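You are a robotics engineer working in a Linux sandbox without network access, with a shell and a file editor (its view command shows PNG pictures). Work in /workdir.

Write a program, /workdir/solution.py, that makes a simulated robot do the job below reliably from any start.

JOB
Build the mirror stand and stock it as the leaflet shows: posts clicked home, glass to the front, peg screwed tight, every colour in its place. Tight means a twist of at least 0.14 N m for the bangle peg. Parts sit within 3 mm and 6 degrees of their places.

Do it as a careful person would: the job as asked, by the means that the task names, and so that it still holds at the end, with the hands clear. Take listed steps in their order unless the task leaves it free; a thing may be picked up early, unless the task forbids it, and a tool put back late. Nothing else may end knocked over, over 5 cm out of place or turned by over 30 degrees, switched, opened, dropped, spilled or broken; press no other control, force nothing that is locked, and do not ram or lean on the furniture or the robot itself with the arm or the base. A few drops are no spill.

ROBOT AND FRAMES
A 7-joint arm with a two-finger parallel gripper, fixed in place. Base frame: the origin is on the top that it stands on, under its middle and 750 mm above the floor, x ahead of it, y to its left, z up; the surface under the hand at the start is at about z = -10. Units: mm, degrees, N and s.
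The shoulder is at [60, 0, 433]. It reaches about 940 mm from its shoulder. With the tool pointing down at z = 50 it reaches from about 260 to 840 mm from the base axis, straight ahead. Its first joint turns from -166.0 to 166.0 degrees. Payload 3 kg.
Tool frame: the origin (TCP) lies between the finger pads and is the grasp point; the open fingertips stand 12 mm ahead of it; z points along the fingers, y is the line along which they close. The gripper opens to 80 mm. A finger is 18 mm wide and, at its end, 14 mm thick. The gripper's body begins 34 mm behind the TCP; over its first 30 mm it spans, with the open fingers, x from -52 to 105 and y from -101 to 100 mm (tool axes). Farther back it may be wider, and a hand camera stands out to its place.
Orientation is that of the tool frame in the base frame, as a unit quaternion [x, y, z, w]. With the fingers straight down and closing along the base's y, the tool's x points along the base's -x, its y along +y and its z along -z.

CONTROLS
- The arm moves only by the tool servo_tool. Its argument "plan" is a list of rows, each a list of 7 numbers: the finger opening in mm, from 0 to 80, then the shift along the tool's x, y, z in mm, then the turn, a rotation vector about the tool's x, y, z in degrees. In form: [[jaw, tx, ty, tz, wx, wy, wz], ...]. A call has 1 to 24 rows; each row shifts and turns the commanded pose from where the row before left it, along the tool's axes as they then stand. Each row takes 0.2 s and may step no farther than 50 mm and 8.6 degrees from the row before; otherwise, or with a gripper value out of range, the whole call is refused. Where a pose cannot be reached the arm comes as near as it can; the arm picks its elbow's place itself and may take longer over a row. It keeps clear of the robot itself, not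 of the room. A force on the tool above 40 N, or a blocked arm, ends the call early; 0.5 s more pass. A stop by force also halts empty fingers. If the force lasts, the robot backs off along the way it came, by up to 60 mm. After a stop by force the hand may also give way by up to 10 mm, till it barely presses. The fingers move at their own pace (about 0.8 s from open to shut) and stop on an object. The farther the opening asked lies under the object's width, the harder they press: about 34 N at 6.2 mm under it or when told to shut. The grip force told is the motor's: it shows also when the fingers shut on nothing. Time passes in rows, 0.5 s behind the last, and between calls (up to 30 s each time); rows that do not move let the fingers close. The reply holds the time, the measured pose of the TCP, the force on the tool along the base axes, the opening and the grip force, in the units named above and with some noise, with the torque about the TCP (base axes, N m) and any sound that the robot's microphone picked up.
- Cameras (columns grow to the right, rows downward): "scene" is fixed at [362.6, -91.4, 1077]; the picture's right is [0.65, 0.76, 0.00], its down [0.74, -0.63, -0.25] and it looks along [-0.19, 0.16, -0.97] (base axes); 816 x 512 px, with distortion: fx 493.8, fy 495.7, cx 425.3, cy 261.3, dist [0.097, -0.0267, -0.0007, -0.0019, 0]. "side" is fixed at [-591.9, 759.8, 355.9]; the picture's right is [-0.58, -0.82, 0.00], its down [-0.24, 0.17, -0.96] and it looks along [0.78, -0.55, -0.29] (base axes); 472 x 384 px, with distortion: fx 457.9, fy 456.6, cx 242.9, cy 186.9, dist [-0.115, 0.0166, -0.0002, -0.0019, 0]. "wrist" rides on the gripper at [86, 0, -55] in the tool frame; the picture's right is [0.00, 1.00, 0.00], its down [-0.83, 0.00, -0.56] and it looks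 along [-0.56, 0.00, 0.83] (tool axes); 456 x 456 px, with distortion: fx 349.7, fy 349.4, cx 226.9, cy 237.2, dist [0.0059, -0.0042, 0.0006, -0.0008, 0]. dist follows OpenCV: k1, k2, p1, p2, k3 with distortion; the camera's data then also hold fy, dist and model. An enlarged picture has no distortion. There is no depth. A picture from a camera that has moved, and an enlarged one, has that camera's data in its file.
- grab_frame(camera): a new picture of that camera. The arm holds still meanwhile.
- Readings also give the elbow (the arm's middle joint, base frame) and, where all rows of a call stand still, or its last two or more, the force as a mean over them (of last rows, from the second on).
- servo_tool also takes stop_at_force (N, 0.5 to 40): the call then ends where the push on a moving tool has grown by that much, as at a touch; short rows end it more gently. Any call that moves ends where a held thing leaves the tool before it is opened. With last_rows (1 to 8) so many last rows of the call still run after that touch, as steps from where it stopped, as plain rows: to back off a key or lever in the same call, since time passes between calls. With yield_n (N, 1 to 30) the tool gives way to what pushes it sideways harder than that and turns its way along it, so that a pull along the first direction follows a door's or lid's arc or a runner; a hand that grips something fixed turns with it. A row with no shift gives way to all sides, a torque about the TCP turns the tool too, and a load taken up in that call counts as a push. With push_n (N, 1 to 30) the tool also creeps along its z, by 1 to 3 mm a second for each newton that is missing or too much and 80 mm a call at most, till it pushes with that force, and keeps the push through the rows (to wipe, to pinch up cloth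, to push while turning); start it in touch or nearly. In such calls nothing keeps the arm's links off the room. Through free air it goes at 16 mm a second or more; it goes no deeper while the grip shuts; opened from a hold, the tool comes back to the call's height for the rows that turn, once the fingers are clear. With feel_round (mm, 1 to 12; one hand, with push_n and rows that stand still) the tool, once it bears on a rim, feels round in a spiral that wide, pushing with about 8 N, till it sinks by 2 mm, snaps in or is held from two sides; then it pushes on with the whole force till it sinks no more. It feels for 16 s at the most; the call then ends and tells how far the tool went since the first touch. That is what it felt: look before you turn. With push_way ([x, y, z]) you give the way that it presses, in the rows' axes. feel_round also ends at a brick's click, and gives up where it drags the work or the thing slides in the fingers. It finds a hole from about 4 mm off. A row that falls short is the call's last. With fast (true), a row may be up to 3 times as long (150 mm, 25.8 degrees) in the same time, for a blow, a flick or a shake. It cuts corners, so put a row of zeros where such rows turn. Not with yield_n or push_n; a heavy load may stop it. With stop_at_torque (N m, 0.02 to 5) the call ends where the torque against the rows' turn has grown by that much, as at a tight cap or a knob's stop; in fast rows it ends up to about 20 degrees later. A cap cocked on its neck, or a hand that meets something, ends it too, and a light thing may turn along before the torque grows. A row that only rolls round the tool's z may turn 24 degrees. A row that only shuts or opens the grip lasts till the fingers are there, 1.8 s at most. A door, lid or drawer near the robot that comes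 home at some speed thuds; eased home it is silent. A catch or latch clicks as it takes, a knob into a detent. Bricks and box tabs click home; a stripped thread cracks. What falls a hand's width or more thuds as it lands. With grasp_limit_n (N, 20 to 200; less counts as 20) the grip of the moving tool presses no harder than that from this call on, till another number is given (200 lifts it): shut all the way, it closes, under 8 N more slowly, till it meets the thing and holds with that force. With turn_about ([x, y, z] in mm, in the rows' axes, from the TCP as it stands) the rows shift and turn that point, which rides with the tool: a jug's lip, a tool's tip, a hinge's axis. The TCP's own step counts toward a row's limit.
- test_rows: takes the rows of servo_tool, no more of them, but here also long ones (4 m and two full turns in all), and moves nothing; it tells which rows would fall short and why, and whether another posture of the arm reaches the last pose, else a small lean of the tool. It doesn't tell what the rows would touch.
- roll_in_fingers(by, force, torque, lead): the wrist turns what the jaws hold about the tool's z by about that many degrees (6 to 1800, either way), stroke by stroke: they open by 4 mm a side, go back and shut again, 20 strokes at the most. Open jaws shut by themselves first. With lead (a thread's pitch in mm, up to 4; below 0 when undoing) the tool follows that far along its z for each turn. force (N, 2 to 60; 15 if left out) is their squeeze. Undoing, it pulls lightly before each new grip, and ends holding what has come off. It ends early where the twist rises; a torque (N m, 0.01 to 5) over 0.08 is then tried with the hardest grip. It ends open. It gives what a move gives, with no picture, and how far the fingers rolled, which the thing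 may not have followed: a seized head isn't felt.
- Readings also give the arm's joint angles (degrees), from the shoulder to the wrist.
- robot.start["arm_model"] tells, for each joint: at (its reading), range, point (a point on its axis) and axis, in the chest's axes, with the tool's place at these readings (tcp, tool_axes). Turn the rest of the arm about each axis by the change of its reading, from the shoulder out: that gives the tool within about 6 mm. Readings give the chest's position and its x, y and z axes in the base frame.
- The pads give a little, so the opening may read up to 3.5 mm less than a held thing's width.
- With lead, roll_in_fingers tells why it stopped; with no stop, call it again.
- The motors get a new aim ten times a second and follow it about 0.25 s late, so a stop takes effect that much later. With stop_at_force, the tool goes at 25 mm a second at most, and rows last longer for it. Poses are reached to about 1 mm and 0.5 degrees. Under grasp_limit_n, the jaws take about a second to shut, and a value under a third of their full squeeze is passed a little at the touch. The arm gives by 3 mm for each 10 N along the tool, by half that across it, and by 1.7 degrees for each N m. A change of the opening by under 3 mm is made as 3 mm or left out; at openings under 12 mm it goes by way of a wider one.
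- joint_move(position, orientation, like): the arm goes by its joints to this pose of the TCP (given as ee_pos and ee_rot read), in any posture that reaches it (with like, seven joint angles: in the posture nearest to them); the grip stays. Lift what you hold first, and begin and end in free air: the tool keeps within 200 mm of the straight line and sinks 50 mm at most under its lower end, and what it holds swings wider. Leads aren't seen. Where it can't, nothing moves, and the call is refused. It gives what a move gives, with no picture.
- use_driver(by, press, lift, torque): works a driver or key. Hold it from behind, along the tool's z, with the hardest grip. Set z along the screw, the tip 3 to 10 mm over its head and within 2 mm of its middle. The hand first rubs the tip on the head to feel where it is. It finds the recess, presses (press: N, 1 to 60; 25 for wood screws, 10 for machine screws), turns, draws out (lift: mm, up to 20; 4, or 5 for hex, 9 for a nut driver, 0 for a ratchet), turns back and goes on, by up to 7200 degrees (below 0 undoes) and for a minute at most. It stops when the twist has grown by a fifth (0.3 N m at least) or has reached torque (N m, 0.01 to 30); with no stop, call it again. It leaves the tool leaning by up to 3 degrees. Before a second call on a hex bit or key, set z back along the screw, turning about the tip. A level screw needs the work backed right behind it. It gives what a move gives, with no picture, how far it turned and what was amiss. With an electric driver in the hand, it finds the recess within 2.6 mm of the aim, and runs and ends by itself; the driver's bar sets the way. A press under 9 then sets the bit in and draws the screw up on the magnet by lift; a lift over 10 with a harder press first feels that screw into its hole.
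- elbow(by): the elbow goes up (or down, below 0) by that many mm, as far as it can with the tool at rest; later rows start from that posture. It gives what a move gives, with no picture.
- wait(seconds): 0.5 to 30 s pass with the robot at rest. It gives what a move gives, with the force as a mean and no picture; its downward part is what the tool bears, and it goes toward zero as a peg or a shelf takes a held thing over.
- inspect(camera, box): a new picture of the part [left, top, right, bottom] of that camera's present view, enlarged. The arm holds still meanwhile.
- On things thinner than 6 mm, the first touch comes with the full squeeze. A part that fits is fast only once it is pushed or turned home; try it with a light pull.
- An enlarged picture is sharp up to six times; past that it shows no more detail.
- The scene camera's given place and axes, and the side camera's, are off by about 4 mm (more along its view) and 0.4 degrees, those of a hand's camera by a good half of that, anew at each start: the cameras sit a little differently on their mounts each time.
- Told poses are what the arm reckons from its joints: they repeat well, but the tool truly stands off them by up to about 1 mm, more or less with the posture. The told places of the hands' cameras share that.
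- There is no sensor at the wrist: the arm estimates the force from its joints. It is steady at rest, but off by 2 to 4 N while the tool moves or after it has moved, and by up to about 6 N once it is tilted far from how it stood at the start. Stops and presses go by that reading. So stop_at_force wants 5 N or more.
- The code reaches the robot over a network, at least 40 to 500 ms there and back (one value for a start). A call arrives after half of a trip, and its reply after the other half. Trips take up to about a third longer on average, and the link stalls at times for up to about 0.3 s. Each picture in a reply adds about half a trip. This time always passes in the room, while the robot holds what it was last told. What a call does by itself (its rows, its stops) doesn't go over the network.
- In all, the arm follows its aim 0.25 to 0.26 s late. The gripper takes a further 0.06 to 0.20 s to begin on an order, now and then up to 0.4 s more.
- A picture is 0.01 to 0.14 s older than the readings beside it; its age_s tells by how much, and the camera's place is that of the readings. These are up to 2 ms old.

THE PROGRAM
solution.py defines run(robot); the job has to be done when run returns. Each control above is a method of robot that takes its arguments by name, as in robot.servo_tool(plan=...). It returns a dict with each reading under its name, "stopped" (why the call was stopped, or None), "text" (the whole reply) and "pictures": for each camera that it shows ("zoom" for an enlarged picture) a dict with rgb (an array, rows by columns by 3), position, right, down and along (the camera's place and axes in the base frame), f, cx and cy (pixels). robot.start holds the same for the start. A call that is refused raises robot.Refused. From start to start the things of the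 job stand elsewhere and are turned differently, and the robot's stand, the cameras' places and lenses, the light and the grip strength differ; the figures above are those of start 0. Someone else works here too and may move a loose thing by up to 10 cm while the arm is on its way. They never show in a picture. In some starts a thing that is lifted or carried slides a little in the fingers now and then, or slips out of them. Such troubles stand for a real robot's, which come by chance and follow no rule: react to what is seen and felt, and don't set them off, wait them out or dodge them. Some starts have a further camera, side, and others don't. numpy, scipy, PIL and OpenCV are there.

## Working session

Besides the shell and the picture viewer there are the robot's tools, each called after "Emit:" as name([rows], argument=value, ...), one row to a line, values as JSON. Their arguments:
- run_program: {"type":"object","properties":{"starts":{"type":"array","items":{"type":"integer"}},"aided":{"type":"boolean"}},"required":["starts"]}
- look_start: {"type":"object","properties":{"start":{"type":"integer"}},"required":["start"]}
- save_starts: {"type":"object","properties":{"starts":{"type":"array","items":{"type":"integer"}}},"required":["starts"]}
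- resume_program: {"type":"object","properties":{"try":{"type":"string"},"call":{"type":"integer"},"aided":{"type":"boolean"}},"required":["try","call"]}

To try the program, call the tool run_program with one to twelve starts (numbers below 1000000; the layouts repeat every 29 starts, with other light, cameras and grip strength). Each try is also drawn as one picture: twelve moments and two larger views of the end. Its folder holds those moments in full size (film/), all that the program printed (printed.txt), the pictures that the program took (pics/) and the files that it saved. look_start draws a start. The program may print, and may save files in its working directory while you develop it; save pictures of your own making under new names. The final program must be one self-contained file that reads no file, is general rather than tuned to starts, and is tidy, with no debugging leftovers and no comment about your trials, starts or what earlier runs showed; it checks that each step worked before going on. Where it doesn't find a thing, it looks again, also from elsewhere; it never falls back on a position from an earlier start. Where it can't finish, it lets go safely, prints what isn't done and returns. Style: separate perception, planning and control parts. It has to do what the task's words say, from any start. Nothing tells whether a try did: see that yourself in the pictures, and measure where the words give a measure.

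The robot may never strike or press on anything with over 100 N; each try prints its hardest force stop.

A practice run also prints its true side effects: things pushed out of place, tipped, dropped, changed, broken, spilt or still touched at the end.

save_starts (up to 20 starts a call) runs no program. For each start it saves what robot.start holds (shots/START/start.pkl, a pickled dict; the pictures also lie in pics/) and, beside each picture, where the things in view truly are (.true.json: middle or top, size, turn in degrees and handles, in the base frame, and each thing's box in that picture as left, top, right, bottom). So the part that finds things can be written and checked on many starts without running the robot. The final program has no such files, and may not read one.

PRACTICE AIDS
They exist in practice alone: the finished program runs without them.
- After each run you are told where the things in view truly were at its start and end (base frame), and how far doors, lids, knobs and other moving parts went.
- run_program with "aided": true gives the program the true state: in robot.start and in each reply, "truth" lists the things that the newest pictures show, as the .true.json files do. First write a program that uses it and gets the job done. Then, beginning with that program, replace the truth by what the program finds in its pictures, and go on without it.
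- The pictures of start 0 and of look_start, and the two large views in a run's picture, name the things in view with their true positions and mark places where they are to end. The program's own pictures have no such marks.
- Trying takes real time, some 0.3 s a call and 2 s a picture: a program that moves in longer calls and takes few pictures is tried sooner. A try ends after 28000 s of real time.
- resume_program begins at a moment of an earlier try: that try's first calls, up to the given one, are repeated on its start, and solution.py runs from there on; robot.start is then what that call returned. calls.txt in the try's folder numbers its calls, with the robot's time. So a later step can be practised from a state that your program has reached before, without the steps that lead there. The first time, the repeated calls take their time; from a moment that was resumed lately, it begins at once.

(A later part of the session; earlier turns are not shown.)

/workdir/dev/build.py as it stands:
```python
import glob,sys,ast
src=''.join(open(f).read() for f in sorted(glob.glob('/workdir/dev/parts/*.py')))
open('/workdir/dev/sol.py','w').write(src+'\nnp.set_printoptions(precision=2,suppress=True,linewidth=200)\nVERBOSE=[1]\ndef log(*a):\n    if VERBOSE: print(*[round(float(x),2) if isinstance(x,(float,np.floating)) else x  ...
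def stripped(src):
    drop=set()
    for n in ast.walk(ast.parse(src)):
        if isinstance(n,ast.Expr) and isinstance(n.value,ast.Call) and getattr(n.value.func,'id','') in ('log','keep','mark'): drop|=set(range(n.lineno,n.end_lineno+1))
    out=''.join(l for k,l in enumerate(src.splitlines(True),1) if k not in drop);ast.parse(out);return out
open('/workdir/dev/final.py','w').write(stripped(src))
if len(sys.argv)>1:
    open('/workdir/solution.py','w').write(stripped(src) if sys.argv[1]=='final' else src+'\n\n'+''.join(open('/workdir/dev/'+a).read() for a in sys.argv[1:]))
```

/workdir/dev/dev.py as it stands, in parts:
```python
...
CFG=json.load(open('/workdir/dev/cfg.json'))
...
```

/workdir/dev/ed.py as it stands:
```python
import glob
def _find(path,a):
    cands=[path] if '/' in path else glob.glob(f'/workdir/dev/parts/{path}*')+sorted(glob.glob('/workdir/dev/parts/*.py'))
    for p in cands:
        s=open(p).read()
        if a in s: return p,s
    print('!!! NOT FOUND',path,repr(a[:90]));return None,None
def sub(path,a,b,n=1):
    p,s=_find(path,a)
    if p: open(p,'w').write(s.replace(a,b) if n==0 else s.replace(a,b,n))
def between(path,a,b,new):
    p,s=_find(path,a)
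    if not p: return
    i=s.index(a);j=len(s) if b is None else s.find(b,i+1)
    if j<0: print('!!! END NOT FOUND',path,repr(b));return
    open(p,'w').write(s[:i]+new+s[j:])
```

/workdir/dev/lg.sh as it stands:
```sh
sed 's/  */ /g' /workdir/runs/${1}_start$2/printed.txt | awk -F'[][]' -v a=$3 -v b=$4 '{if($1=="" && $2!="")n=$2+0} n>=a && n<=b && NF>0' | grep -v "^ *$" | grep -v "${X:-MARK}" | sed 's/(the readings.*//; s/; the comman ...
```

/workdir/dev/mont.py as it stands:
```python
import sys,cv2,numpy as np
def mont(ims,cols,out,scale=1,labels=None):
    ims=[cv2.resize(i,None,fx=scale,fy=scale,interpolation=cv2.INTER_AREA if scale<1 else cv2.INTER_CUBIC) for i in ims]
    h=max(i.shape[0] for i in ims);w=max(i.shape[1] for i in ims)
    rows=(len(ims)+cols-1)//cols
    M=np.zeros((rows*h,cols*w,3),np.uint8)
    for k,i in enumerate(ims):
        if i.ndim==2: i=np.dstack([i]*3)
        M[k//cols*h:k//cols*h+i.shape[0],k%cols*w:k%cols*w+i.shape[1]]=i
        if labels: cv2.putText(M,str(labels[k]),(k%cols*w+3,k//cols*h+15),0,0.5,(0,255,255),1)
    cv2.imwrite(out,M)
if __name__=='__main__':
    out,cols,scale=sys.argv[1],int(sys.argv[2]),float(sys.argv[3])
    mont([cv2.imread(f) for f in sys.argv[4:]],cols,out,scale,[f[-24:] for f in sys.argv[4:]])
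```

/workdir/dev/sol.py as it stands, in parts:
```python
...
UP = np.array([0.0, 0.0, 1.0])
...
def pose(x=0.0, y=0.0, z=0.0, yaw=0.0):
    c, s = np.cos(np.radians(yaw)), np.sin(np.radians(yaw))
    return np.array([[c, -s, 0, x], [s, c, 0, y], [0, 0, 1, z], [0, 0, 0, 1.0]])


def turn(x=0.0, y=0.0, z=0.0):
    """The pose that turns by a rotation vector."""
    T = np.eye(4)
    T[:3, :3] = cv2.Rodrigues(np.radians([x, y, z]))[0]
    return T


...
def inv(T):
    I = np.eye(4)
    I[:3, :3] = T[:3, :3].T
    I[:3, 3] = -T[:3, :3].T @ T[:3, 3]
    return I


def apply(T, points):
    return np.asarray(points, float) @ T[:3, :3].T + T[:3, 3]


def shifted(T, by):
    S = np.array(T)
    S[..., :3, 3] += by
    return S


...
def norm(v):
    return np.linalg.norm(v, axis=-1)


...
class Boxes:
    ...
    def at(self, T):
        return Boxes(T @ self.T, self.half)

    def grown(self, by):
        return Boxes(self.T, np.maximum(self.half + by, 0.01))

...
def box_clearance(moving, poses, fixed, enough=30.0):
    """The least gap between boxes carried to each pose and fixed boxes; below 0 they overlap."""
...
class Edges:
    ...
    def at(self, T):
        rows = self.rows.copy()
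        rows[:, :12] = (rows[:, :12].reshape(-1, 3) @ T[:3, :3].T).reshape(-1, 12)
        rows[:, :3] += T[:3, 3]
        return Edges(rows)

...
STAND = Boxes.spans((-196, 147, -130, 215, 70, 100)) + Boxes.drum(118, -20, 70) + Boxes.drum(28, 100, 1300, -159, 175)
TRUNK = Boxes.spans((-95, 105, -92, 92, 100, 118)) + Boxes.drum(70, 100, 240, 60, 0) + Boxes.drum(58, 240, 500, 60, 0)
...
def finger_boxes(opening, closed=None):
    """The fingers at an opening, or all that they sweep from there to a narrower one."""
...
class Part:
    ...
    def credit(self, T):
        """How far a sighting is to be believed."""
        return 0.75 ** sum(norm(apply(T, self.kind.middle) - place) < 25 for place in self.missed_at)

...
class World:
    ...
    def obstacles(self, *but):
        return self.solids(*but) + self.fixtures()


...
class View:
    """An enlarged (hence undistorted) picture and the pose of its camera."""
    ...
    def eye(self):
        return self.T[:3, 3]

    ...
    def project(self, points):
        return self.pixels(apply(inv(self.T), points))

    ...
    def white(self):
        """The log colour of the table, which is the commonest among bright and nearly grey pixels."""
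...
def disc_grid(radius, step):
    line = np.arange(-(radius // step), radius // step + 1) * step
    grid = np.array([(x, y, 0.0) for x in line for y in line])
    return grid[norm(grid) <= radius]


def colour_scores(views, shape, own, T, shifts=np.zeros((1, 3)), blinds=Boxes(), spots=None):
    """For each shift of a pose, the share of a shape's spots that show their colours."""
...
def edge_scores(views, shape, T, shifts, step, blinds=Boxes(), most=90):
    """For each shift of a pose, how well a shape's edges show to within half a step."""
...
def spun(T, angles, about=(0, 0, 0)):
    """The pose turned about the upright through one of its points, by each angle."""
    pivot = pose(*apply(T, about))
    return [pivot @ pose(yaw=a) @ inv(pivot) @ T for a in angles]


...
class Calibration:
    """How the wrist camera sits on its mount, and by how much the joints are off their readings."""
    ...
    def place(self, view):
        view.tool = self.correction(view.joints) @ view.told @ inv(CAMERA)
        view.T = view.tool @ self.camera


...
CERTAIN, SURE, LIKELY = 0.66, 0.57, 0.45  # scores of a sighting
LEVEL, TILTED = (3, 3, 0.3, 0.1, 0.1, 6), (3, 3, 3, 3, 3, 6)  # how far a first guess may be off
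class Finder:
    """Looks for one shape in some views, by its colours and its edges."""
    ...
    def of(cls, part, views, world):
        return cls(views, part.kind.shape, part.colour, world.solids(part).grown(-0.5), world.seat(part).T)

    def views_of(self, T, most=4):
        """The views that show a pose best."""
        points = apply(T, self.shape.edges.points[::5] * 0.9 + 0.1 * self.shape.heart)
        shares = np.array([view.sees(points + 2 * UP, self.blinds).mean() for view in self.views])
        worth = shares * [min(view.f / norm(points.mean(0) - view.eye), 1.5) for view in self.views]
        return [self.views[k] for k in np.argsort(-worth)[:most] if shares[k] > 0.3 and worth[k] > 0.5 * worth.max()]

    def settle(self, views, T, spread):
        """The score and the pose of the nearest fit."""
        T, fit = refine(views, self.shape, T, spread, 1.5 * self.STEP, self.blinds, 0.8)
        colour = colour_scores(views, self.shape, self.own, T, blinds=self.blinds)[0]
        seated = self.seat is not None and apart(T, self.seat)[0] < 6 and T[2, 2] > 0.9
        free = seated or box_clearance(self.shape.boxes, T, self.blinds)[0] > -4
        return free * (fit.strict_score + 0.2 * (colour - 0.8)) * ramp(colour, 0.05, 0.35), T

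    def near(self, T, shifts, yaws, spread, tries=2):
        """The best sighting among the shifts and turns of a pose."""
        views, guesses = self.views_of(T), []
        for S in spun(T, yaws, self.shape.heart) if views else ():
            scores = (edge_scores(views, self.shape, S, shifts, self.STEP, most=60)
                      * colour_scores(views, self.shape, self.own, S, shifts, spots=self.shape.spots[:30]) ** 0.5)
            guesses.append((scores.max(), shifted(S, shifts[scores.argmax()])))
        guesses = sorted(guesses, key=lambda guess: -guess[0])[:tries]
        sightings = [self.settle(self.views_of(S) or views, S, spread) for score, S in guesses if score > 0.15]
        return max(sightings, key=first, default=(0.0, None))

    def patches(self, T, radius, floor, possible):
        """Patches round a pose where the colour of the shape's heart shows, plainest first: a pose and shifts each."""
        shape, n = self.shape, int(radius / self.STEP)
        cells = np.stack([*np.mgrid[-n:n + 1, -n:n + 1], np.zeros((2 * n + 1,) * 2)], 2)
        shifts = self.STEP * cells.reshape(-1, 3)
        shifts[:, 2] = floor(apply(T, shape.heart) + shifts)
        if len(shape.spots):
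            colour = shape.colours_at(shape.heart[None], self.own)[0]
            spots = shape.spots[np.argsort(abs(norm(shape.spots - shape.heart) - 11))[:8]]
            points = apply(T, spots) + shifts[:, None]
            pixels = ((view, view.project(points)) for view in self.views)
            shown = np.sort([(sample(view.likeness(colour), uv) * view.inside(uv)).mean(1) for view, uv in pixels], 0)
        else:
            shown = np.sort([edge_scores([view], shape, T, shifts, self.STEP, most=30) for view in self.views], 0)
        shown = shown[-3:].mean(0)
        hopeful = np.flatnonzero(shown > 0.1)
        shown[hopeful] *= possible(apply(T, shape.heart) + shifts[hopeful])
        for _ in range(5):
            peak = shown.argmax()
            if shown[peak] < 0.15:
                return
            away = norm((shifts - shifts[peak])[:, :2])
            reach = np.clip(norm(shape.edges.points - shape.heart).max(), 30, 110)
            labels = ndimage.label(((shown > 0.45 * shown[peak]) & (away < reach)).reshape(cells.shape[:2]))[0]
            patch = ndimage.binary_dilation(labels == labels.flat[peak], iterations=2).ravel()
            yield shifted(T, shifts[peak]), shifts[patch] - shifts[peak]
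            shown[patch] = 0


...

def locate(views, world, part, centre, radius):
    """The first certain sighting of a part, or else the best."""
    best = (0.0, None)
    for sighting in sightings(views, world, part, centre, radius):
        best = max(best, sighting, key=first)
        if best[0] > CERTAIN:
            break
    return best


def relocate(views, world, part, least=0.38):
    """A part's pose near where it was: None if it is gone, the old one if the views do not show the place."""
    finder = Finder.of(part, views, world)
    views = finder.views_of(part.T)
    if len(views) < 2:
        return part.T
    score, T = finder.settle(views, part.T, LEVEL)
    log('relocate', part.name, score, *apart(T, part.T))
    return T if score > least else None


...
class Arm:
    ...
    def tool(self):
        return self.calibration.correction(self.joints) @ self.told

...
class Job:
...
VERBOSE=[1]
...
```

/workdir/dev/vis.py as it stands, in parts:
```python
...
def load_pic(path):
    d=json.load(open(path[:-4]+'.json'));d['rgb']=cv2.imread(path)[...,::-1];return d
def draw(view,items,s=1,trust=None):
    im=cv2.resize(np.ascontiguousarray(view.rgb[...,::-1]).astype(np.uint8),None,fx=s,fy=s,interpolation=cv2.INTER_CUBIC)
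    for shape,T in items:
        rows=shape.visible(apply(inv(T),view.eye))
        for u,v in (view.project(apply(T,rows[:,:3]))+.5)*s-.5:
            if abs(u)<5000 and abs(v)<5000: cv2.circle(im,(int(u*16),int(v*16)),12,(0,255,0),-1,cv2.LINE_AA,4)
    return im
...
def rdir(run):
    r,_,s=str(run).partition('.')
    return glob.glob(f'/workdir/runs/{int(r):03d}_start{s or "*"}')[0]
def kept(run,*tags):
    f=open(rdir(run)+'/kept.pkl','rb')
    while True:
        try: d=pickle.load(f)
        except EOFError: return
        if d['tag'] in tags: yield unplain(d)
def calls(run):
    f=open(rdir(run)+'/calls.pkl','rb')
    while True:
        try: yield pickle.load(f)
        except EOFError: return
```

```bash
cd /workdir/dev; ls /workdir/runs/054_start205/pics/*zoom.png | wc -l; ls /workdir/runs/054_start154/pics/*zoom.png | wc -l; grep -c inspect /workdir/runs/054_start154/calls.txt
cat > rv.py <<'EOF'
from vis import *
def run_views(run,lo,hi):
    m=list(kept(run,'mark'))[0];cal=Calibration();cal.__dict__=m['mount']
    pics=sorted(glob.glob(rdir(run)+'/pics/*zoom.png'),key=lambda p:int(p.split('/')[-1].split('_')[0]))
    out=[];q=None;w=80;i=0;casts=[]
    for n,c,k,r in calls(run):
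        if 'joint angles' in r: q=np.array(r['joint angles']);w=r['grip_width']
        if c!='inspect': continue
        if k['camera']=='wrist' and lo<=n<=hi:
            v=View(load_pic(pics[i]),q);cal.place(v);v.blinds=finger_boxes(w).grown(.5).at(v.tool)+STAND+TRUNK;v.n=n;out.append(v)
        i+=1
    cast=np.median([v.white[1:] for v in next(kept(run,'calibration'))['views']],0)
    for v in out: v.cast=cast
    return out
if __name__=='__main__':
    ims=[];lab=[]
    for run,lo,hi in (('54.205',385,412),('54.154',96,112)):
        for v in run_views(run,lo,hi): ims.append(draw(v,[],.55));lab.append(str(v.n))
    mont(ims,5,'/tmp/a.png',1,lab)
EOF
python3 build.py >/dev/null; python3 rv.py
```

```text
138
98
98
```

View /tmp/a.png

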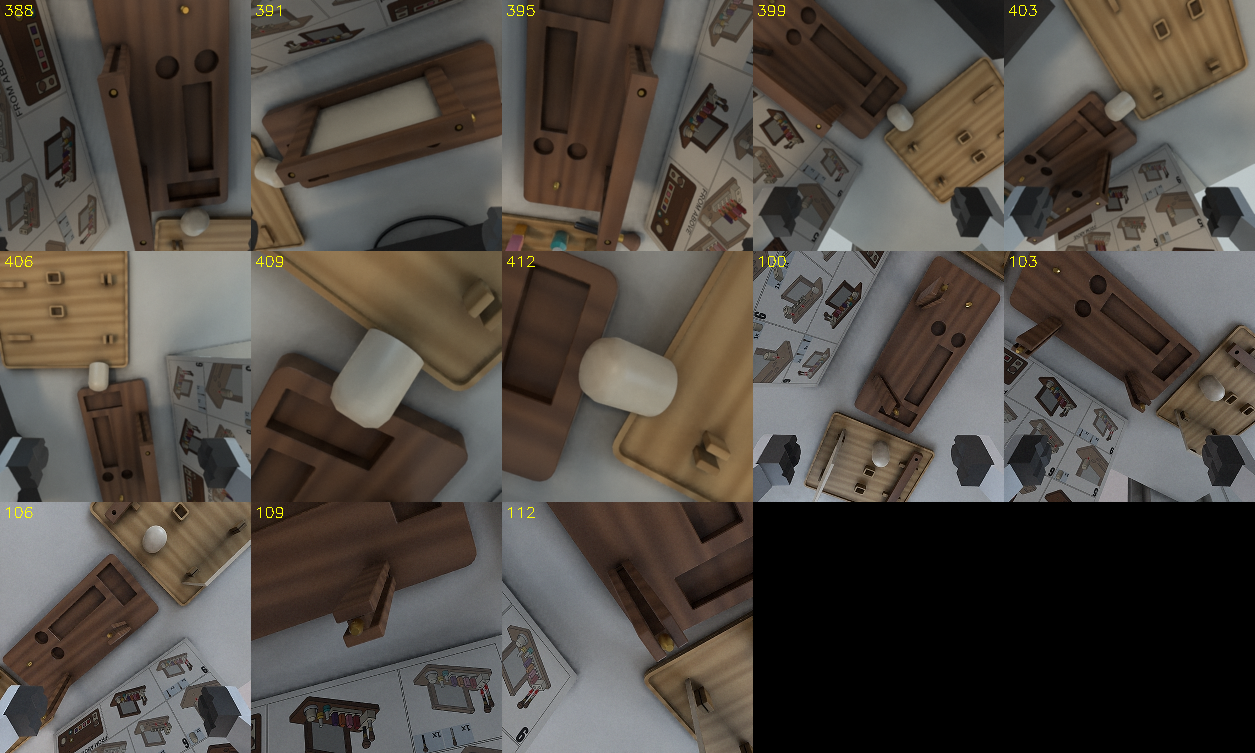

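```bash
cd /workdir/dev; python3 - <<'EOF'
from ed import *
between('34','    def near(self, T, shifts, yaws, spread, tries=2):','    def patches(','''    def near(self, T, shifts, yaws, spread, tries=2):
        """The best sighting among the shifts and turns of a pose."""
        return self.among(self.views_of(T), spun(T, yaws, self.shape.heart), shifts, spread, tries)

    def askew(self, T, about, angle, radius, rise):
        """The best sighting among the tilts of a pose about one of its points, shifted sideways and upward."""
        pivot, reach = pose(*apply(T, about)), norm(self.shape.edges.points - about).max()
        tilts = disc_grid(angle, np.degrees(1.5 * self.STEP / reach))
        shifts = np.vstack([disc_grid(radius, self.STEP) + z * UP for z in np.arange(0, rise + 1, self.STEP)])
        return self.among(self.views_of(T), [pivot @ turn(*tilt) @ inv(pivot) @ T for tilt in tilts], shifts, TILTED, 5)

    def among(self, views, poses, shifts, spread, tries):
        guesses = []
        for S in poses if views else ():
            scores = (edge_scores(views, self.shape, S, shifts, self.STEP, most=60)
                      * colour_scores(views, self.shape, self.own, S, shifts, spots=self.shape.spots[:30]) ** 0.5)
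            guesses.append((scores.max(), shifted(S, shifts[scores.argmax()])))
        guesses = sorted(guesses, key=lambda guess: -guess[0])[:tries]
        sightings = [self.settle(self.views_of(S) or views, S, spread) for score, S in guesses if score > 0.15]
        return max(sightings, key=first, default=(0.0, None))

''')
between('34','def locate(views, world, part, centre, radius):','def relocate(','''def askew_sightings(views, world, part, rough):
    """Scores and poses at which a fallen part may lean in its seat or lie propped on something, near a rough pose."""
    finder, shape, seat = Finder.of(part, views, world), part.kind.shape, world.seat(part)
    if norm(apply(rough, shape.heart) - apply(seat.T, shape.heart)) < part.kind.height:
        yield finder.askew(seat.T, (0, 0, 0), 25, 4, min(seat.entry, 24))
    for start in spun(rough, (0, 180), part.kind.middle):
        score, T = finder.askew(start, part.kind.middle, 45, 16, 20)
        if score and -6 < box_clearance(shape.boxes, T, world.obstacles(part))[0] < 3:
            yield (score - 0.05) * part.credit(T), T


def locate(views, world, part, centre, radius):
    """The first certain sighting of a part, or else the best."""
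    best = (0.0, None)
    for sighting in sightings(views, world, part, centre, radius):
        best = max(best, sighting, key=first)
        if best[0] > CERTAIN:
            return best
    if part.taken and best[0] > 0.3:
        return max([best, *askew_sightings(views, world, part, best[1])], key=first)
    return best


''')
EOF
python3 build.py >/dev/null
cat > a1.py <<'EOF'
from rv import *
VERBOSE.clear()
for run,lo,hi,name in (('54.205',396,412,'bangle peg'),('54.154',96,112,'second post')):
    V=run_views(run,lo,hi);d=[d for d in kept(run,'search') if lo<=d['n']<=hi][0];W=d['world'];p=W.parts[name]
    print([(t['centre'],t['tilt']) for t in d['truth'] if t['name'].split()[-1]==name.split()[-1]])
    for views in (V[:3],V):
        t0=time.time();best=max(sightings(views,W,p,p.last_place,330),key=first);t1=time.time()
        for s,T in [best,*askew_sightings(views,W,p,best[1])]:
            if T is not None: print(len(views),round(s,2),apply(T,p.kind.middle),T[:3,2],np.degrees(np.arccos(T[2,2])).round(),box_clearance(p.kind.shape.boxes,T,W.obstacles(p)))
        print(t1-t0,time.time()-t1)
EOF
python3 a1.py
```

```text
[([324.0, 170.0, 26.0], 55)]Traceback (most recent call last):
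  File "/workdir/dev/a1.py", line 7, in <module>
    t0=time.time();best=max(sightings(views,W,p,p.last_place,330),key=first);t1=time.time()
       ^^^^
NameError: name 'time' is not defined. Did you forget to import 'time'?
```

```bash
cd /workdir/dev; sed -i '1a import time' a1.py; python3 a1.py
```

```text
[([324.0, 170.0, 26.0], 55)]
3 0.47 [325.07 174.82  23.23] [0.07 1.   0.06] 86.0 [-0.77]
3 0.54 [324.79 175.2   24.39] [0.1  0.98 0.18] 80.0 [0.11]
3 0.79 [324.3  170.24  25.39] [-0.15 -0.81  0.56] 56.0 [-1.86]
3.6425371170043945 1.262082815170288
5 0.44 [324.89 175.51  23.29] [ 0.    1.   -0.02] 91.0 [-1.93]
5 0.51 [324.33 175.53  25.4 ] [-0.06  0.98  0.19] 79.0 [1.05]
5 0.79 [324.11 170.53  25.98] [-0.15 -0.81  0.57] 55.0 [-1.06]
3.718083143234253 1.730180025100708
[([534.0, 88.0, 80.0], 0), ([631.0, 235.0, 86.0], 13)]
3 0.46 [640.59 228.76  79.84] [-0.01  0.03  1.  ] 2.0 [-11.59]
3 0.74 [630.65 234.92  85.17] [-0.17  0.14  0.97] 13.0 [-6.03]
3 0.69 [630.66 234.96  85.32] [-0.18  0.14  0.97] 13.0 [-5.88]
15.157196521759033 6.478192567825317
5 0.47 [639.23 226.32  79.93] [-0.04  0.01  1.  ] 2.0 [-11.56]
5 0.78 [630.58 235.23  86.28] [-0.18  0.14  0.97] 13.0 [-4.88]
5 0.73 [630.56 235.29  86.42] [-0.18  0.14  0.97] 13.0 [-4.75]
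5 0.73 [630.58 235.33  86.4 ] [-0.18  0.14  0.97] 13.0 [-4.77]
19.008825540542603 9.238396644592285
```

```bash
cd /workdir/dev; cat > a2.py <<'EOF'
from vis import *
import time
VERBOSE.clear()
runs=sorted(glob.glob('/workdir/runs/03[6-9]_*/kept.pkl')+glob.glob('/workdir/runs/0[45]*_*/kept.pkl'))[int(sys.argv[1])::2]
n=0
for r in runs:
    run=r.split('/')[3].replace('_start','.');k=0
    try: cast=np.median([v.white[1:] for v in next(kept(run,'calibration'))['views']],0)
    except StopIteration: continue
    for d in kept(run,'search'):
        W=d['world'];p=W.parts[d['name']]
        if not p.taken: continue
        k+=1
        if k>4: break
        n+=1;V=d['views']
        for v in V: v.cast=cast
        c=np.mean([v.eye+v.T[:3,2]*(W.table+36-v.eye[2])/v.T[2,2] for v in V],0)
        best=(0,None)
        for s in sightings(V,W,p,c,330):
            best=max(best,s,key=first)
            if best[0]>CERTAIN: break
        if not .3<best[0]<=CERTAIN: continue
        new=max([(0,None),*askew_sightings(V,W,p,best[1])],key=first)
        tr=[t for t in d['truth'] if t['name']==p.name.replace('first','grooved').replace('second','grooved')]
        def f(s):
            if s[1] is None: return '-'
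            m=apply(s[1],p.kind.middle);t=min(tr,key=lambda t:norm(t['centre']-m),default=None)
            return f"{s[0]:.2f} tilt {np.degrees(np.arccos(np.clip(s[1][2,2],-1,1))):.0f} "+(f"err {norm(t['centre']-m):.0f}/{t['tilt']}" if t else 'unseen')
        print(run,d['n'],p.name[:10],f(best),'|',f(new),flush=True)
print(n)
EOF
export OMP_NUM_THREADS=1 OPENBLAS_NUM_THREADS=1; (python3 a2.py 0 > /tmp/o0 2>&1 & python3 a2.py 1 > /tmp/o1 2>&1; wait); sort /tmp/o0 /tmp/o1
```

```text
                                                                                                                ^^^
                                                                                                                ^^^
    runs=sorted(glob.glob('/workdir/runs/03[6-9]_*/kept.pkl')+glob.glob('/workdir/runs/0[45]*_*/kept.pkl'))[int(sys.argv[1])::2]
    runs=sorted(glob.glob('/workdir/runs/03[6-9]_*/kept.pkl')+glob.glob('/workdir/runs/0[45]*_*/kept.pkl'))[int(sys.argv[1])::2]
  File "/workdir/dev/a2.py", line 4, in <module>
  File "/workdir/dev/a2.py", line 4, in <module>
NameError: name 'sys' is not defined. Did you forget to import 'sys'?
NameError: name 'sys' is not defined. Did you forget to import 'sys'?
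Traceback (most recent call last):
Traceback (most recent call last):
```

```bash
cd /workdir/dev; sed -i 's/^import time/import time,sys/' a2.py; export OMP_NUM_THREADS=1 OPENBLAS_NUM_THREADS=1; (python3 a2.py 0 > /tmp/o0 2>&1 & python3 a2.py 1 > /tmp/o1 2>&1; wait); sort /tmp/o0 /tmp/o1 | cut -c1-140
```

```text
038.0 287 mirror 0.38 tilt 1 err 72/107 | -
045.0 363 brush hold 0.32 tilt 90 err 780/90 | 0.35 tilt 110 err 788/90
045.13 348 brush hold 0.43 tilt 0 err 458/0 | -
045.13 358 brush hold 0.33 tilt 90 err 497/0 | 0.29 tilt 97 err 486/0
045.13 368 brush hold 0.40 tilt 90 err 497/0 | 0.43 tilt 99 err 496/0
045.13 377 brush hold 0.39 tilt 5 err 737/0 | -
045.20 355 bangle peg 0.32 tilt 90 err 894/90 | -
046.20 275 bangle peg 0.58 tilt 83 err 2/90 | -
046.20 303 bangle peg 0.45 tilt 86 err 1/90 | -
046.20 318 bangle peg 0.47 tilt 90 err 1/90 | -
046.20 333 bangle peg 0.47 tilt 90 err 1/90 | -
047.125 389 red lipsti 0.60 tilt 90 err 2/90 | 0.64 tilt 89 err 4/90
047.125 491 red lipsti 0.59 tilt 90 err 1/90 | 0.58 tilt 96 err 1/90
047.125 512 red lipsti 0.56 tilt 90 err 1/90 | -
047.139 632 white blus 0.49 tilt 88 err 84/131 | 0.48 tilt 90 err 85/131
047.139 649 white blus 0.47 tilt 88 err 82/131 | 0.45 tilt 89 err 86/131
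047.139 666 white blus 0.52 tilt 88 err 79/131 | 0.48 tilt 89 err 80/131
047.139 681 white blus 0.35 tilt 84 err 152/131 | 0.39 tilt 24 err 56/131
049.205 1202 black powd 0.36 tilt 0 err 132/103 | 0.37 tilt 10 err 128/103
049.205 276 bangle peg 0.57 tilt 90 err 1/90 | 0.59 tilt 88 err 1/90
054.154 106 second pos 0.46 tilt 2 err 13/13 | 0.74 tilt 13 err 1/13
054.154 122 second pos 0.52 tilt 90 err 113/13 | 0.79 tilt 13 err 2/13
054.154 137 second pos 0.60 tilt 0 err 15/13 | 0.71 tilt 12 err 6/13
054.154 234 second pos 0.56 tilt 90 err 104/15 | 0.75 tilt 15 err 1/15
054.202 388 red lipsti 0.57 tilt 90 err 1/90 | 0.66 tilt 95 err 2/90
054.205 406 bangle peg 0.46 tilt 87 err 6/55 | 0.78 tilt 56 err 1/55
054.205 422 bangle peg 0.53 tilt 90 err 6/55 | 0.75 tilt 52 err 1/55
054.205 438 bangle peg 0.41 tilt 4 err 28/55 | -
054.208 806 white blus 0.34 tilt 88 err 438/88 | -
054.208 817 white blus 0.45 tilt 88 err 125/88 | 0.35 tilt 90 err 123/88
38
43
```

```bash
cd /workdir/dev; python3 - <<'EOF'
from ed import *
sub('34','yield (score - 0.05) * part.credit(T), T','yield (score - 0.12) * part.credit(T), T')
EOF
python3 build.py > /dev/null
cat > a3.py <<'EOF'
from vis import *
import time,sys
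VERBOSE.clear();ims=[]
for run,ns in (('47.139',(632,649,666)),('49.205',(1202,)),('54.208',(806,817))):
    cast=np.median([v.white[1:] for v in next(kept(run,'calibration'))['views']],0)
    for d in kept(run,'search'):
        if d['n'] not in ns: continue
        W=d['world'];p=W.parts[d['name']];V=d['views']
        for v in V: v.cast=cast
        c=np.mean([v.eye+v.T[:3,2]*(W.table+36-v.eye[2])/v.T[2,2] for v in V],0)
        t=[t for t in d['truth'] if t['name']==p.name][0]
        S=sorted([s for s in sightings(V,W,p,c,330) if s[0]>.15],key=first,reverse=True)[:4]
        f=lambda s:'-' if s[1] is None else f"{s[0]:.2f} t{np.degrees(np.arccos(np.clip(s[1][2,2],-1,1))):.0f} e{norm(t['centre']-apply(s[1],p.kind.middle)):.0f}"
        print(run,d['n'],t['tilt'],*[f(s)+' > '+f(max([(0,None),*askew_sightings(V,W,p,s[1])],key=first))+' |' for s in S])
        if d['n']==ns[0]:
          for v in V:
            u=np.clip(v.project(np.array(t['centre'])).astype(int),100,v.size-100);ims.append(cv2.resize(draw(v,[])[u[1]-100:u[1]+100,u[0]-100:u[0]+100],None,fx=1.3,fy=1.3))
mont(ims,6,'/tmp/a.png',1,['']*9)
EOF
python3 a3.py
```

```text
47.139 632 131 0.49 t88 e84 > 0.41 t90 e85 | 0.31 t83 e29 > 0.44 t21 e50 | 0.24 t0 e260 > 0.31 t41 e274 | 0.23 t3 e122 > 0.44 t21 e50 |
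47.139 649 131 0.47 t88 e82 > 0.38 t89 e86 | 0.26 t0 e127 > 0.39 t20 e46 | 0.18 t0 e54 > 0.39 t20 e46 |
47.139 666 131 0.52 t88 e79 > 0.41 t89 e80 | 0.37 t87 e128 > - | 0.25 t0 e31 > 0.32 t17 e53 | 0.24 t88 e40 > 0.32 t17 e53 |
49.205 1202 103 0.36 t0 e132 > 0.30 t10 e128 | 0.33 t85 e237 > - | 0.26 t0 e230 > - | 0.26 t88 e263 > - |
54.208 806 88 0.34 t88 e438 > - |
54.208 817 88 0.45 t88 e125 > 0.28 t90 e123 | 0.34 t88 e295 > 0.16 t95 e297 | 0.32 t88 e382 > - | 0.31 t88 e419 > 0.24 t88 e418 |
```

View /tmp/a.png

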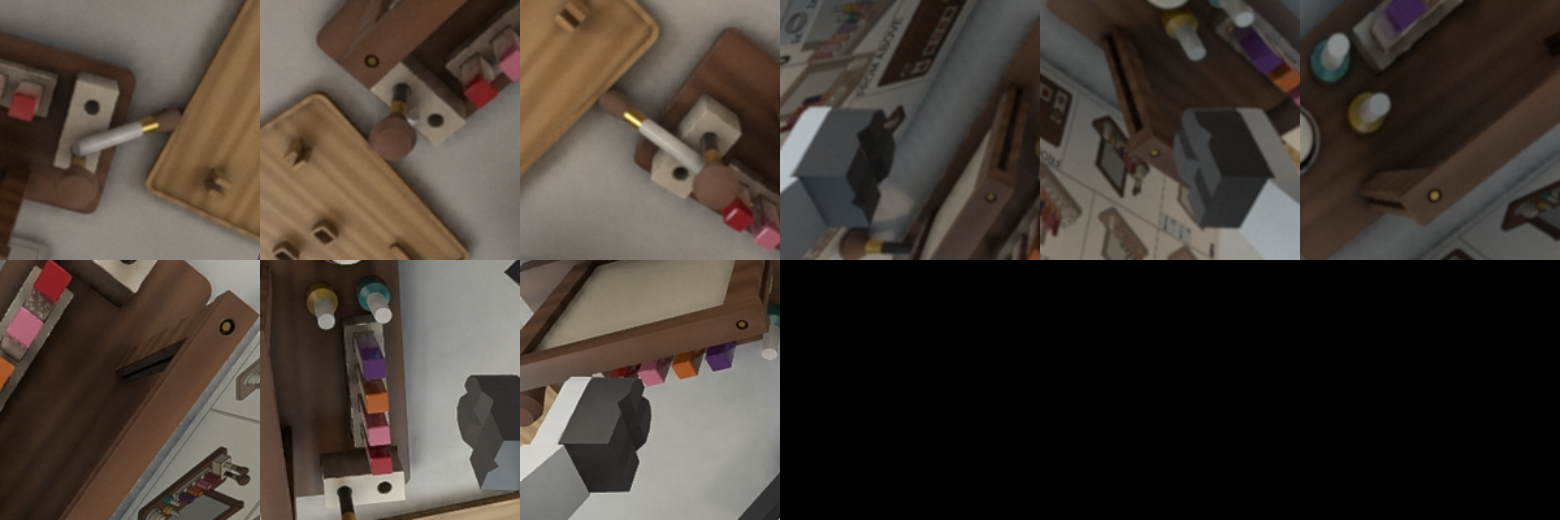

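```bash
cd /workdir/dev; grep MARK /workdir/runs/054_start154/printed.txt | head -3;  sed -n 381,387p /workdir/runs/054_start205/calls.txt; cat > x6.py <<'EOF'
def _mr(self):
    p=self.world.parts[CFG['lost']];p.T,p.taken,p.last_place=None,True,self.arm.tool[:3,3];self.arm.jaw=14
    return True
Job.make_room=_mr
STEPS=STEPS[:CFG['steps']]
Job.put_trays_back=lambda s:(_ for _ in ()).throw(KeyboardInterrupt)
EOF
m=$(grep MARK /workdir/runs/054_start154/printed.txt | sed -n 2p | sed 's/^\[\([0-9]*\)\].*/\1/')
echo '{"aided":1,"setbacks":4,"resume":["054_start154",'$m'],"script":"x6.py","lost":"second post","steps":1}' > cfg.json; cat cfg.json; python3 build.py dev.py
```

```text
[47] MARK 180 s
[75] MARK 238 s
[146] MARK 464 s
381 774.8 s test_rows
382 778.6 s servo_tool
383 780.2 s servo_tool
384 782.0 s servo_tool
385 782.5 s test_rows
386 785.3 s servo_tool
387 787.5 s servo_tool
{"aided":1,"setbacks":4,"resume":["054_start154",75],"script":"x6.py","lost":"second post","steps":1}
```

Emit:
resume_program(try="054_start154", call=96, aided=true)

```text
start 154: the program ran to its end; ended at 228 s after 37 calls; force stops 0; side effects: none; picture: runs/057_start154/film.png
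truly, at the start (base frame, mm): mirror middle [789.0, 404.0, 64.0], turned -124.0 degrees; top rail middle [636.0, 507.0, 16.0], turned -124.0 degrees; bangle middle [357.0, -144.0, 10.0], turned -128.0 degrees; lipstick rack middle [229.0, 168.0, 10.0], turned 0.0 degrees; brush holder middle [226.0, -60.0, 24.0], turned -128.0 degrees; red lipstick middle [307.0, -22.0, 38.0], turned -128.0 degrees; pink lipstick middle [363.0, 49.0, 38.0], turned -128.0 degrees; orange lipstick middle [318.0, -88.0, 38.0], turned -128.0 degrees; purple lipstick middle [314.0, 24.0, 38.0], turned 95.0 degrees; teal nail polish middle [401.0, 0.0, 35.0], turned -128.0 degrees; yellow nail polish middle [374.0, -71.0, 35.0], turned 78.0 degrees; black powder brush middle [290.0, -139.0, 13.0], turned 119.0 degrees; white blusher brush middle [418.0, -84.0, 63.0], turned -128.0 degrees; grooved post middle [740.0, 510.0, 76.0], turned -124.0 degrees; grooved post middle [706.0, 460.0, 76.0], turned -124.0 degrees; bangle peg middle [667.0, 402.0, 28.0], turned 56.0 degrees
truly, at the end (base frame, mm): mirror middle [789.0, 404.0, 64.0], turned -124.0 degrees; top rail middle [636.0, 507.0, 16.0], turned -124.0 degrees; bangle middle [357.0, -144.0, 10.0], turned -128.0 degrees; lipstick rack middle [229.0, 168.0, 10.0], turned 0.0 degrees; brush holder middle [226.0, -60.0, 24.0], turned -128.0 degrees; red lipstick middle [307.0, -22.0, 38.0], turned -128.0 degrees; pink lipstick middle [363.0, 49.0, 38.0], turned -128.0 degrees; orange lipstick middle [318.0, -88.0, 38.0], turned -128.0 degrees; purple lipstick middle [314.0, 24.0, 38.0], turned 95.0 degrees; teal nail polish middle [401.0, 0.0, 35.0], turned -128.0 degrees; yellow nail polish middle [374.0, -71.0, 35.0], turned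 78.0 degrees; black powder brush middle [290.0, -139.0, 13.0], turned 119.0 degrees; white blusher brush middle [418.0, -84.0, 63.0], turned -128.0 degrees; grooved post middle [534.0, 88.0, 80.0], turned -128.0 degrees; grooved post middle [643.0, 226.0, 80.0], turned -128.0 degrees; bangle peg middle [667.0, 402.0, 28.0], turned 56.0 degrees
                                                                                                                                                                                                                                                                                                                                                                                                                                                                                                                                                                                                                                                                                                                                                                                                                                                                                                                                                                                                                                                                                                                                                                                                                                                                                                                                                                                                                                                                                                                                                                                                                                                                                                                                                                                                                                                                                                                                                                                                                                                                                                                                     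                                                                                                                                                                                                                                                                                                                                                                                                             
open: ['mirror', 'top rail', 'bangle peg'] 161 s
```

```bash
cd /workdir/dev; bash lg.sh 057 154 0 999 | grep -v "relocate\|tray shift" | cut -c1-170 | head -60
```

```text
[85] spot second post 0.75 [630.51 234.71 85.47 -0.17 0.14 0.97]
[85] == second post 0.77 0.06 lean 0.0 [ 0. 0. 125.] h 0.0 [ 34.61 37.17 -10.35 115.63 -14.52 23.03 -12.44] [ 21.18 40. -0. 108.52 0. 31.48 -30.46]
[89] check second post 0.79 0.6 [ 0.09 0.53 -0.04] [ 0.03 0.03 -0.8 ]
[95] at grasp False [0.43 0.68 0.62] [ 0.11 0.03 -0.04]
[96] grip 22.1 22 26.1 [-0.56 -0.47 0.53]
[98] held 0.88 [ 0.22 -0.04 -0.57] [-0.04 -0.15 -0.01]
[98] carry True 0
[101] board 0.87 [ 0.22 -0.14 -0. ] -0.0
[102] held 0.85 [ 0.07 -0.04 -0.46] [-0.09 -0.05 -0.03]
[105] above [ 0.28 -0.37 15.07] [ 0.03 -0.1 -0.02] [-0.3 0. 0.3]
[106] sink False [-0.04 0.06 4.87] [-0.4 -1.8 1.1]
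[107] sink False [-0.04 0.26 2.37] [-0.2 -1.7 0.8]
[108] < servo_tool {'heard': 'snap'} 
[108] pressed [0.66 0.96 0.08] [ 1.5 1.5 -0.2] snap
[111] board 0.81 [ 0.11 -0.41 -0. ] -0.07
[112] check second post 0.81 0.63 [-0.24 0.07 -0.1 ] [-0.39 0.37 -0.04]
[112] placed second post True 0.62 0.54
ENDED 
open: ['mirror', 'top rail', 'bangle peg'] 161 s
```

```bash
cd /workdir/dev; echo '{"aided":1,"setbacks":4,"resume":["054_start205",367],"script":"x6.py","lost":"bangle peg","steps":4}' > cfg.json; python3 build.py dev.py
```

```text
(no output)
```

Emit:
resume_program(try="054_start205", call=384, aided=true)

```text
start 205: the program ran to its end; ended at 1045 s after 126 calls; force stops 0; side effects: none; picture: runs/058_start205/film.png
truly, at the start (base frame, mm): mirror middle [367.0, 296.0, 63.0], turned -100.0 degrees; top rail middle [184.0, 327.0, 15.0], turned -100.0 degrees; bangle middle [370.0, -423.0, 9.0], turned -91.0 degrees; lipstick rack middle [195.0, -325.0, 15.0], turned -91.0 degrees; brush holder middle [215.0, -435.0, 23.0], turned -91.0 degrees; red lipstick middle [256.0, -356.0, 37.0], turned -91.0 degrees; pink lipstick middle [258.0, -266.0, 37.0], turned -91.0 degrees; orange lipstick middle [293.0, -435.0, 37.0], turned 150.0 degrees; purple lipstick middle [244.0, -310.0, 37.0], turned -169.0 degrees; teal nail polish middle [327.0, -273.0, 34.0], turned -41.0 degrees; yellow nail polish middle [316.0, -342.0, 34.0], turned -91.0 degrees; black powder brush middle [408.0, -245.0, 12.0], turned 75.0 degrees; white blusher brush middle [382.0, -338.0, 62.0], turned -91.0 degrees; grooved post middle [278.0, 372.0, 75.0], turned -100.0 degrees; grooved post middle [268.0, 313.0, 75.0], turned -100.0 degrees; bangle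 peg middle [250.0, 259.0, 21.0], turned -66.0 degrees
truly, at the end (base frame, mm): mirror middle [395.0, -21.0, 79.0], turned -91.0 degrees; top rail middle [395.0, -22.0, 148.0], turned 89.0 degrees; bangle middle [370.0, -423.0, 9.0], turned -91.0 degrees; lipstick rack middle [195.0, -325.0, 15.0], turned -91.0 degrees; brush holder middle [215.0, -435.0, 23.0], turned -91.0 degrees; red lipstick middle [256.0, -356.0, 37.0], turned -91.0 degrees; pink lipstick middle [258.0, -266.0, 37.0], turned -91.0 degrees; orange lipstick middle [293.0, -435.0, 37.0], turned 150.0 degrees; purple lipstick middle [244.0, -310.0, 37.0], turned -169.0 degrees; teal nail polish middle [327.0, -273.0, 34.0], turned -41.0 degrees; yellow nail polish middle [316.0, -342.0, 34.0], turned -91.0 degrees; black powder brush middle [408.0, -245.0, 12.0], turned 75.0 degrees; white blusher brush middle [382.0, -338.0, 62.0], turned -91.0 degrees; grooved post middle [397.0, 66.0, 79.0], turned -91.0 degrees; grooved post middle [394.0, -110.0, 79.0], turned -91.0 degrees; bangle peg middle [313.0, -146.0, 43.0], turned -117.0 degrees
                                                                                                                                                                                                                                                                                                                                                                                                                                                                                                                                                                                                                                                                                                                                                                                                                                                                                                                                                                                                                                                                                                                                                                                                                                                                                                             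                                                                                                                                                                                                                                                                                                                                                                                                                                                                                                                                                                                                                                                                                                                                                                                                                                                                                                                                                                                                                                                                                                                                                                                                                        
open: ['brush holder', 'lipstick rack', 'red lipstick'] 674 s
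```

```bash
cd /workdir/dev; bash lg.sh 058 205 0 999 | grep -v "relocate\|tray shift\|carry\|sink\|above\|at grasp" | cut -c1-150 | head -60
```

```text
[375] by joints [ 28.8 -25.34 -3.76 158.64 18.91 56.23 53.62] [ 27.4 -25.2 -2.3 158.6 19.5 56.3 53.2]
[380] spot bangle peg 0.71 [324.53 170.3 25.24 -0.14 -0.8 0.58]
[380] == bangle peg 1.75 0.76 lean 40.0 [ 0. 1.93 32.3 ] h 0.0 [ 58.27 37.68 -16.27 146.52 135.44 22.89 -172.2 ] [ 32.67 44.22 8.03 123.91 21.56 48.3 
[384] check bangle peg 0.87 0.01 [-0.72 0.28 0.11] [-0.03 0. -0.6 ]
[391] grip 39.1 39 32.5 [ 1.2 -1.11 0.67]
[393] held 0.84 [-0.37 -0. -0.1 ] [-0.1 -0.95 -0.08]
[396] held 0.85 [-0.06 0.03 -0.17] [-0.1 -1. -0.09]
[401] pressed [ 0. 0.23 -0.41] [ 2.3 0.7 -0.7] 
[404] check bangle peg 0.92 0.02 [ 0.12 0.29 -0.2 ] [-0. -0.01 2.5 ]
[404] == bangle peg 0.07 1.69 lean 0.0 [ 0. 0. 33.] h 0.0 [ 49.34 38.29 -0.01 146.07 0. -4.37 56.44] [-29.9 34.21 -0. 163.77 0. -17.98 -89.2 ]
[408] check bangle peg 0.86 0.09 [0.11 0.09 0.18] [ 0.03 0.02 -0.11]
[415] grip 40.0 39 32.8 [ 0.76 -0.6 0.62]
[417] held 0.85 [ 0.22 -0.03 0.27] [-0.04 -0.11 0. ]
[433] by joints [-29.9 26.39 -0. 166.98 0. -13.37 -89.2 ] [-28.8 26.3 -1.5 167. -2.4 -13.1 -87.2]
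[435] board 0.76 [-0.28 1.11 0. ] 0.11
[436] held 0.94 [ 0.48 -0.08 -0.07] [0.09 0.15 0. ]
[442] pressed [ 0.02 -0.59 3.46] [ 1.6 -1.2 -0.8] 
[442] range -15.0 80.0
[444] stroke 79.95 -0.01 -0.02 [-0.01 0.11 -0.29]
[448] stroke 175.31 -0.11 0.02 [-0.01 0.31 -0.99]
[452] stroke 270.37 -0.04 -0.01 [-0.21 -0.09 -1.49]
[456] stroke 365.77 -0.12 0.01 [-0.11 -0.39 -1.09]
[460] stroke 460.92 0.01 -0.01 [-0.61 0.32 -1.59]
[464] stroke 555.87 0.12 0.11 [-0.21 0.11 -0.79]
[468] stroke 650.77 0.02 -0.03 [-0.01 0.02 -2.39]
[472] stroke 746.0 -0.17 -0.03 [-0.01 0.01 -2.59]
[476] stroke 841.22 -0.09 -0.02 [-0.11 -0.19 -2.09]
[480] stroke 936.15 -0.02 -0.04 [-0.31 0.01 -1.99]
[484] stroke 1031.29 -0.08 -0.13 [ 0.19 0.01 -3.59]
[487] < servo_tool {} stopped in row 8: the torque grew by the amount asked
[487] offset [-0.26 0.41 0.05] [-0.02 -0.11 -0.22]
[489] stroke 1082.46 0.2 0.26 [-0.3 0.5 -3.3]
[492] board 0.67 [ 0.48 -0.19 0. ] -0.4
[493] check bangle peg 0.94 0.34 [-0.31 -0.4 0.13] [ 0.24 -0.39 -0.04]
[493] placed bangle peg True 0.72 0.46
ENDED 
open: ['brush holder', 'lipstick rack', 'red lipstick'] 674 s
```

```bash
cd /workdir/dev; cat > st.py <<'EOF'
import glob,re,sys,numpy as np
o=[];mid=[]
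for p in sorted(glob.glob('/workdir/runs/0*/printed.txt')):
    run=p.split('/')[3]
    if int(run[:3])<int(sys.argv[1]): continue
    L=open(p).read().splitlines();S=[(i,l.split()) for i,l in enumerate(L) if ' stroke ' in l]
    if not S: continue
    i,s=S[-1];st=any('torque grew' in l for l in L[i-3:i]);n=sum('torque grew' in l for l in L)
    mid+=[float(x[4]) for _,x in S[:-1]]
    o.append(f"{run[1:3]}.{run[9:]}:{float(s[2]):.0f}/{s[3]}/{s[4]}{'' if st else 'N'}{'x%d'%n if n>1 else ''}")
print(' '.join(o));print(np.percentile(mid,[0,1,10,50,90,99,100]),len(mid))
EOF
python3 st.py 47; grep -n "STUD_TURNS\|STUD_PITCH" parts/20_kit.py; grep "stroke\|pressed.*\|range\|torque grew" /workdir/runs/054_start309/printed.txt | sed -n 5,22p | cut -c1-100
```

```text
47.101:1081/0.28/0.25 47.118:1082/0.19/0.25 47.119:1083/0.28/0.24x3 47.125:652/0.24/0.31N 47.126:1082/0.45/0.24x2 47.127:1076/0.34/0.25 47.128:1082/0.07/0.24 47.137:1083/0.27/0.25x2 47.139:1083/0.27/0.22 47.140:1085/0.25/0.28x3 47.142:1080/0.62/0.4 47.143:1086/0.5/0.23x3 48.101:1088/0.36/0.24x2 48.139:1085/0.27/0.24x2 48.154:160/0.07/0.3N 48.159:1084/0.25/0.24 48.183:1073/0.21/0.24 48.188:1083/0.11/0.25x2 48.200:1084/0.27/0.24x2 48.201:1073/0.47/0.26x4 48.202:1082/0.39/0.24x2 48.203:1081/0.48/0.34x2 48.204:1096/0.09/0.29x4 49.205:1084/0.25/0.27x2 49.206:1081/0.2/0.24 49.207:1077/0.21/0.24x2 49.208:1070/0.45/0.23x4 49.209:1078/0.4/0.28 49.210:1082/0.24/0.24 49.211:1083/0.29/0.27 49.213:1089/0.26/0.25x3 49.214:1090/0.01/0.23x3 49.215:1083/0.13/0.27 49.216:1081/0.18/0.26 49.218:1079/0.28/0.27x2 50.205:1078/0.29/0.26 50.219:1086/0.34/0.26 50.220:1083/0.37/0.26 50.221:1077/0.39/0.25 50.222:1075/0.21/0.22 50.223:1082/0.28/0.37 50.224:1086/0.29/0.26x2 50.225:1083/0.48/0.43 50.226:1080/0.75/0.64 50.227:1082/0.25/0.24x2 50.228:1075/0.37/0.24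 50.229:1115/0.18/0.24x7 54.202:1081/0.36/0.23 54.208:1082/0.43/0.24x3 54.209:1082/0.39/0.28 54.216:1084/0.19/0.24 54.218:1082/0.33/0.25x2 54.222:1084/0.16/0.25 54.228:1085/0.29/0.3 54.304:1083/0.16/0.26x3 54.306:1071/0.26/0.23 54.309:1083/0.33/0.24 58.205:1082/0.2/0.26
[-0.31   -0.1917 -0.07    0.      0.08    0.1917  0.21  ] 684
65:STUD_HEIGHT, STUD_COLLAR, STUD_PITCH, STUD_TURNS = 13.0, 1.5, 1.15, 3
[202] pressed [ 0.07 -0.3  -0.08] [-1.  -1.4 -0.3] 
[237] pressed [ 0.26 -0.87  3.  ] [-2.3  0.2  0.7] 
[237] range -15.0 80.0
[239] stroke 79.65 0.13 0.05 [ 0.32  0.85 -0.4 ]
[243] stroke 175.12 0.19 0.05 [ 0.01  0.91 -0.6 ]
[247] stroke 270.12 -0.03 0.01 [0.1  0.67 0.5 ]
[251] stroke 365.41 0.1 -0.01 [-0.4   0.24 -0.8 ]
[255] stroke 460.5 0.18 0.05 [-0.5   0.02 -1.9 ]
[259] stroke 555.6 -0.06 -0.07 [-0.3   0.89 -1.3 ]
[263] stroke 650.65 0.03 0.01 [-0.4   0.07 -1.4 ]
[267] stroke 746.0 0.08 0.01 [-0.4   0.15 -2.9 ]
[271] stroke 841.14 -0.01 -0.2 [-0.39  1.33 -2.9 ]
[275] stroke 936.38 0.08 0.06 [-0.39  0.02 -2.8 ]
[279] stroke 1031.26 0.06 -0.06 [ 0.01  1.21 -2.2 ]
[282]   < servo_tool {} stopped in row 8: the torque grew by the amount asked; the commanded pose is
[284] stroke 1083.27 0.33 0.24 [-0.44  0.92 -2.6 ]
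[314] pressed [ 0.3  -0.07 -0.59] [-2.4 -1.3 -0.4] 
[379] pressed [ 0.55  0.05 -0.3 ] [-1.2  0.2  1. ] 
```

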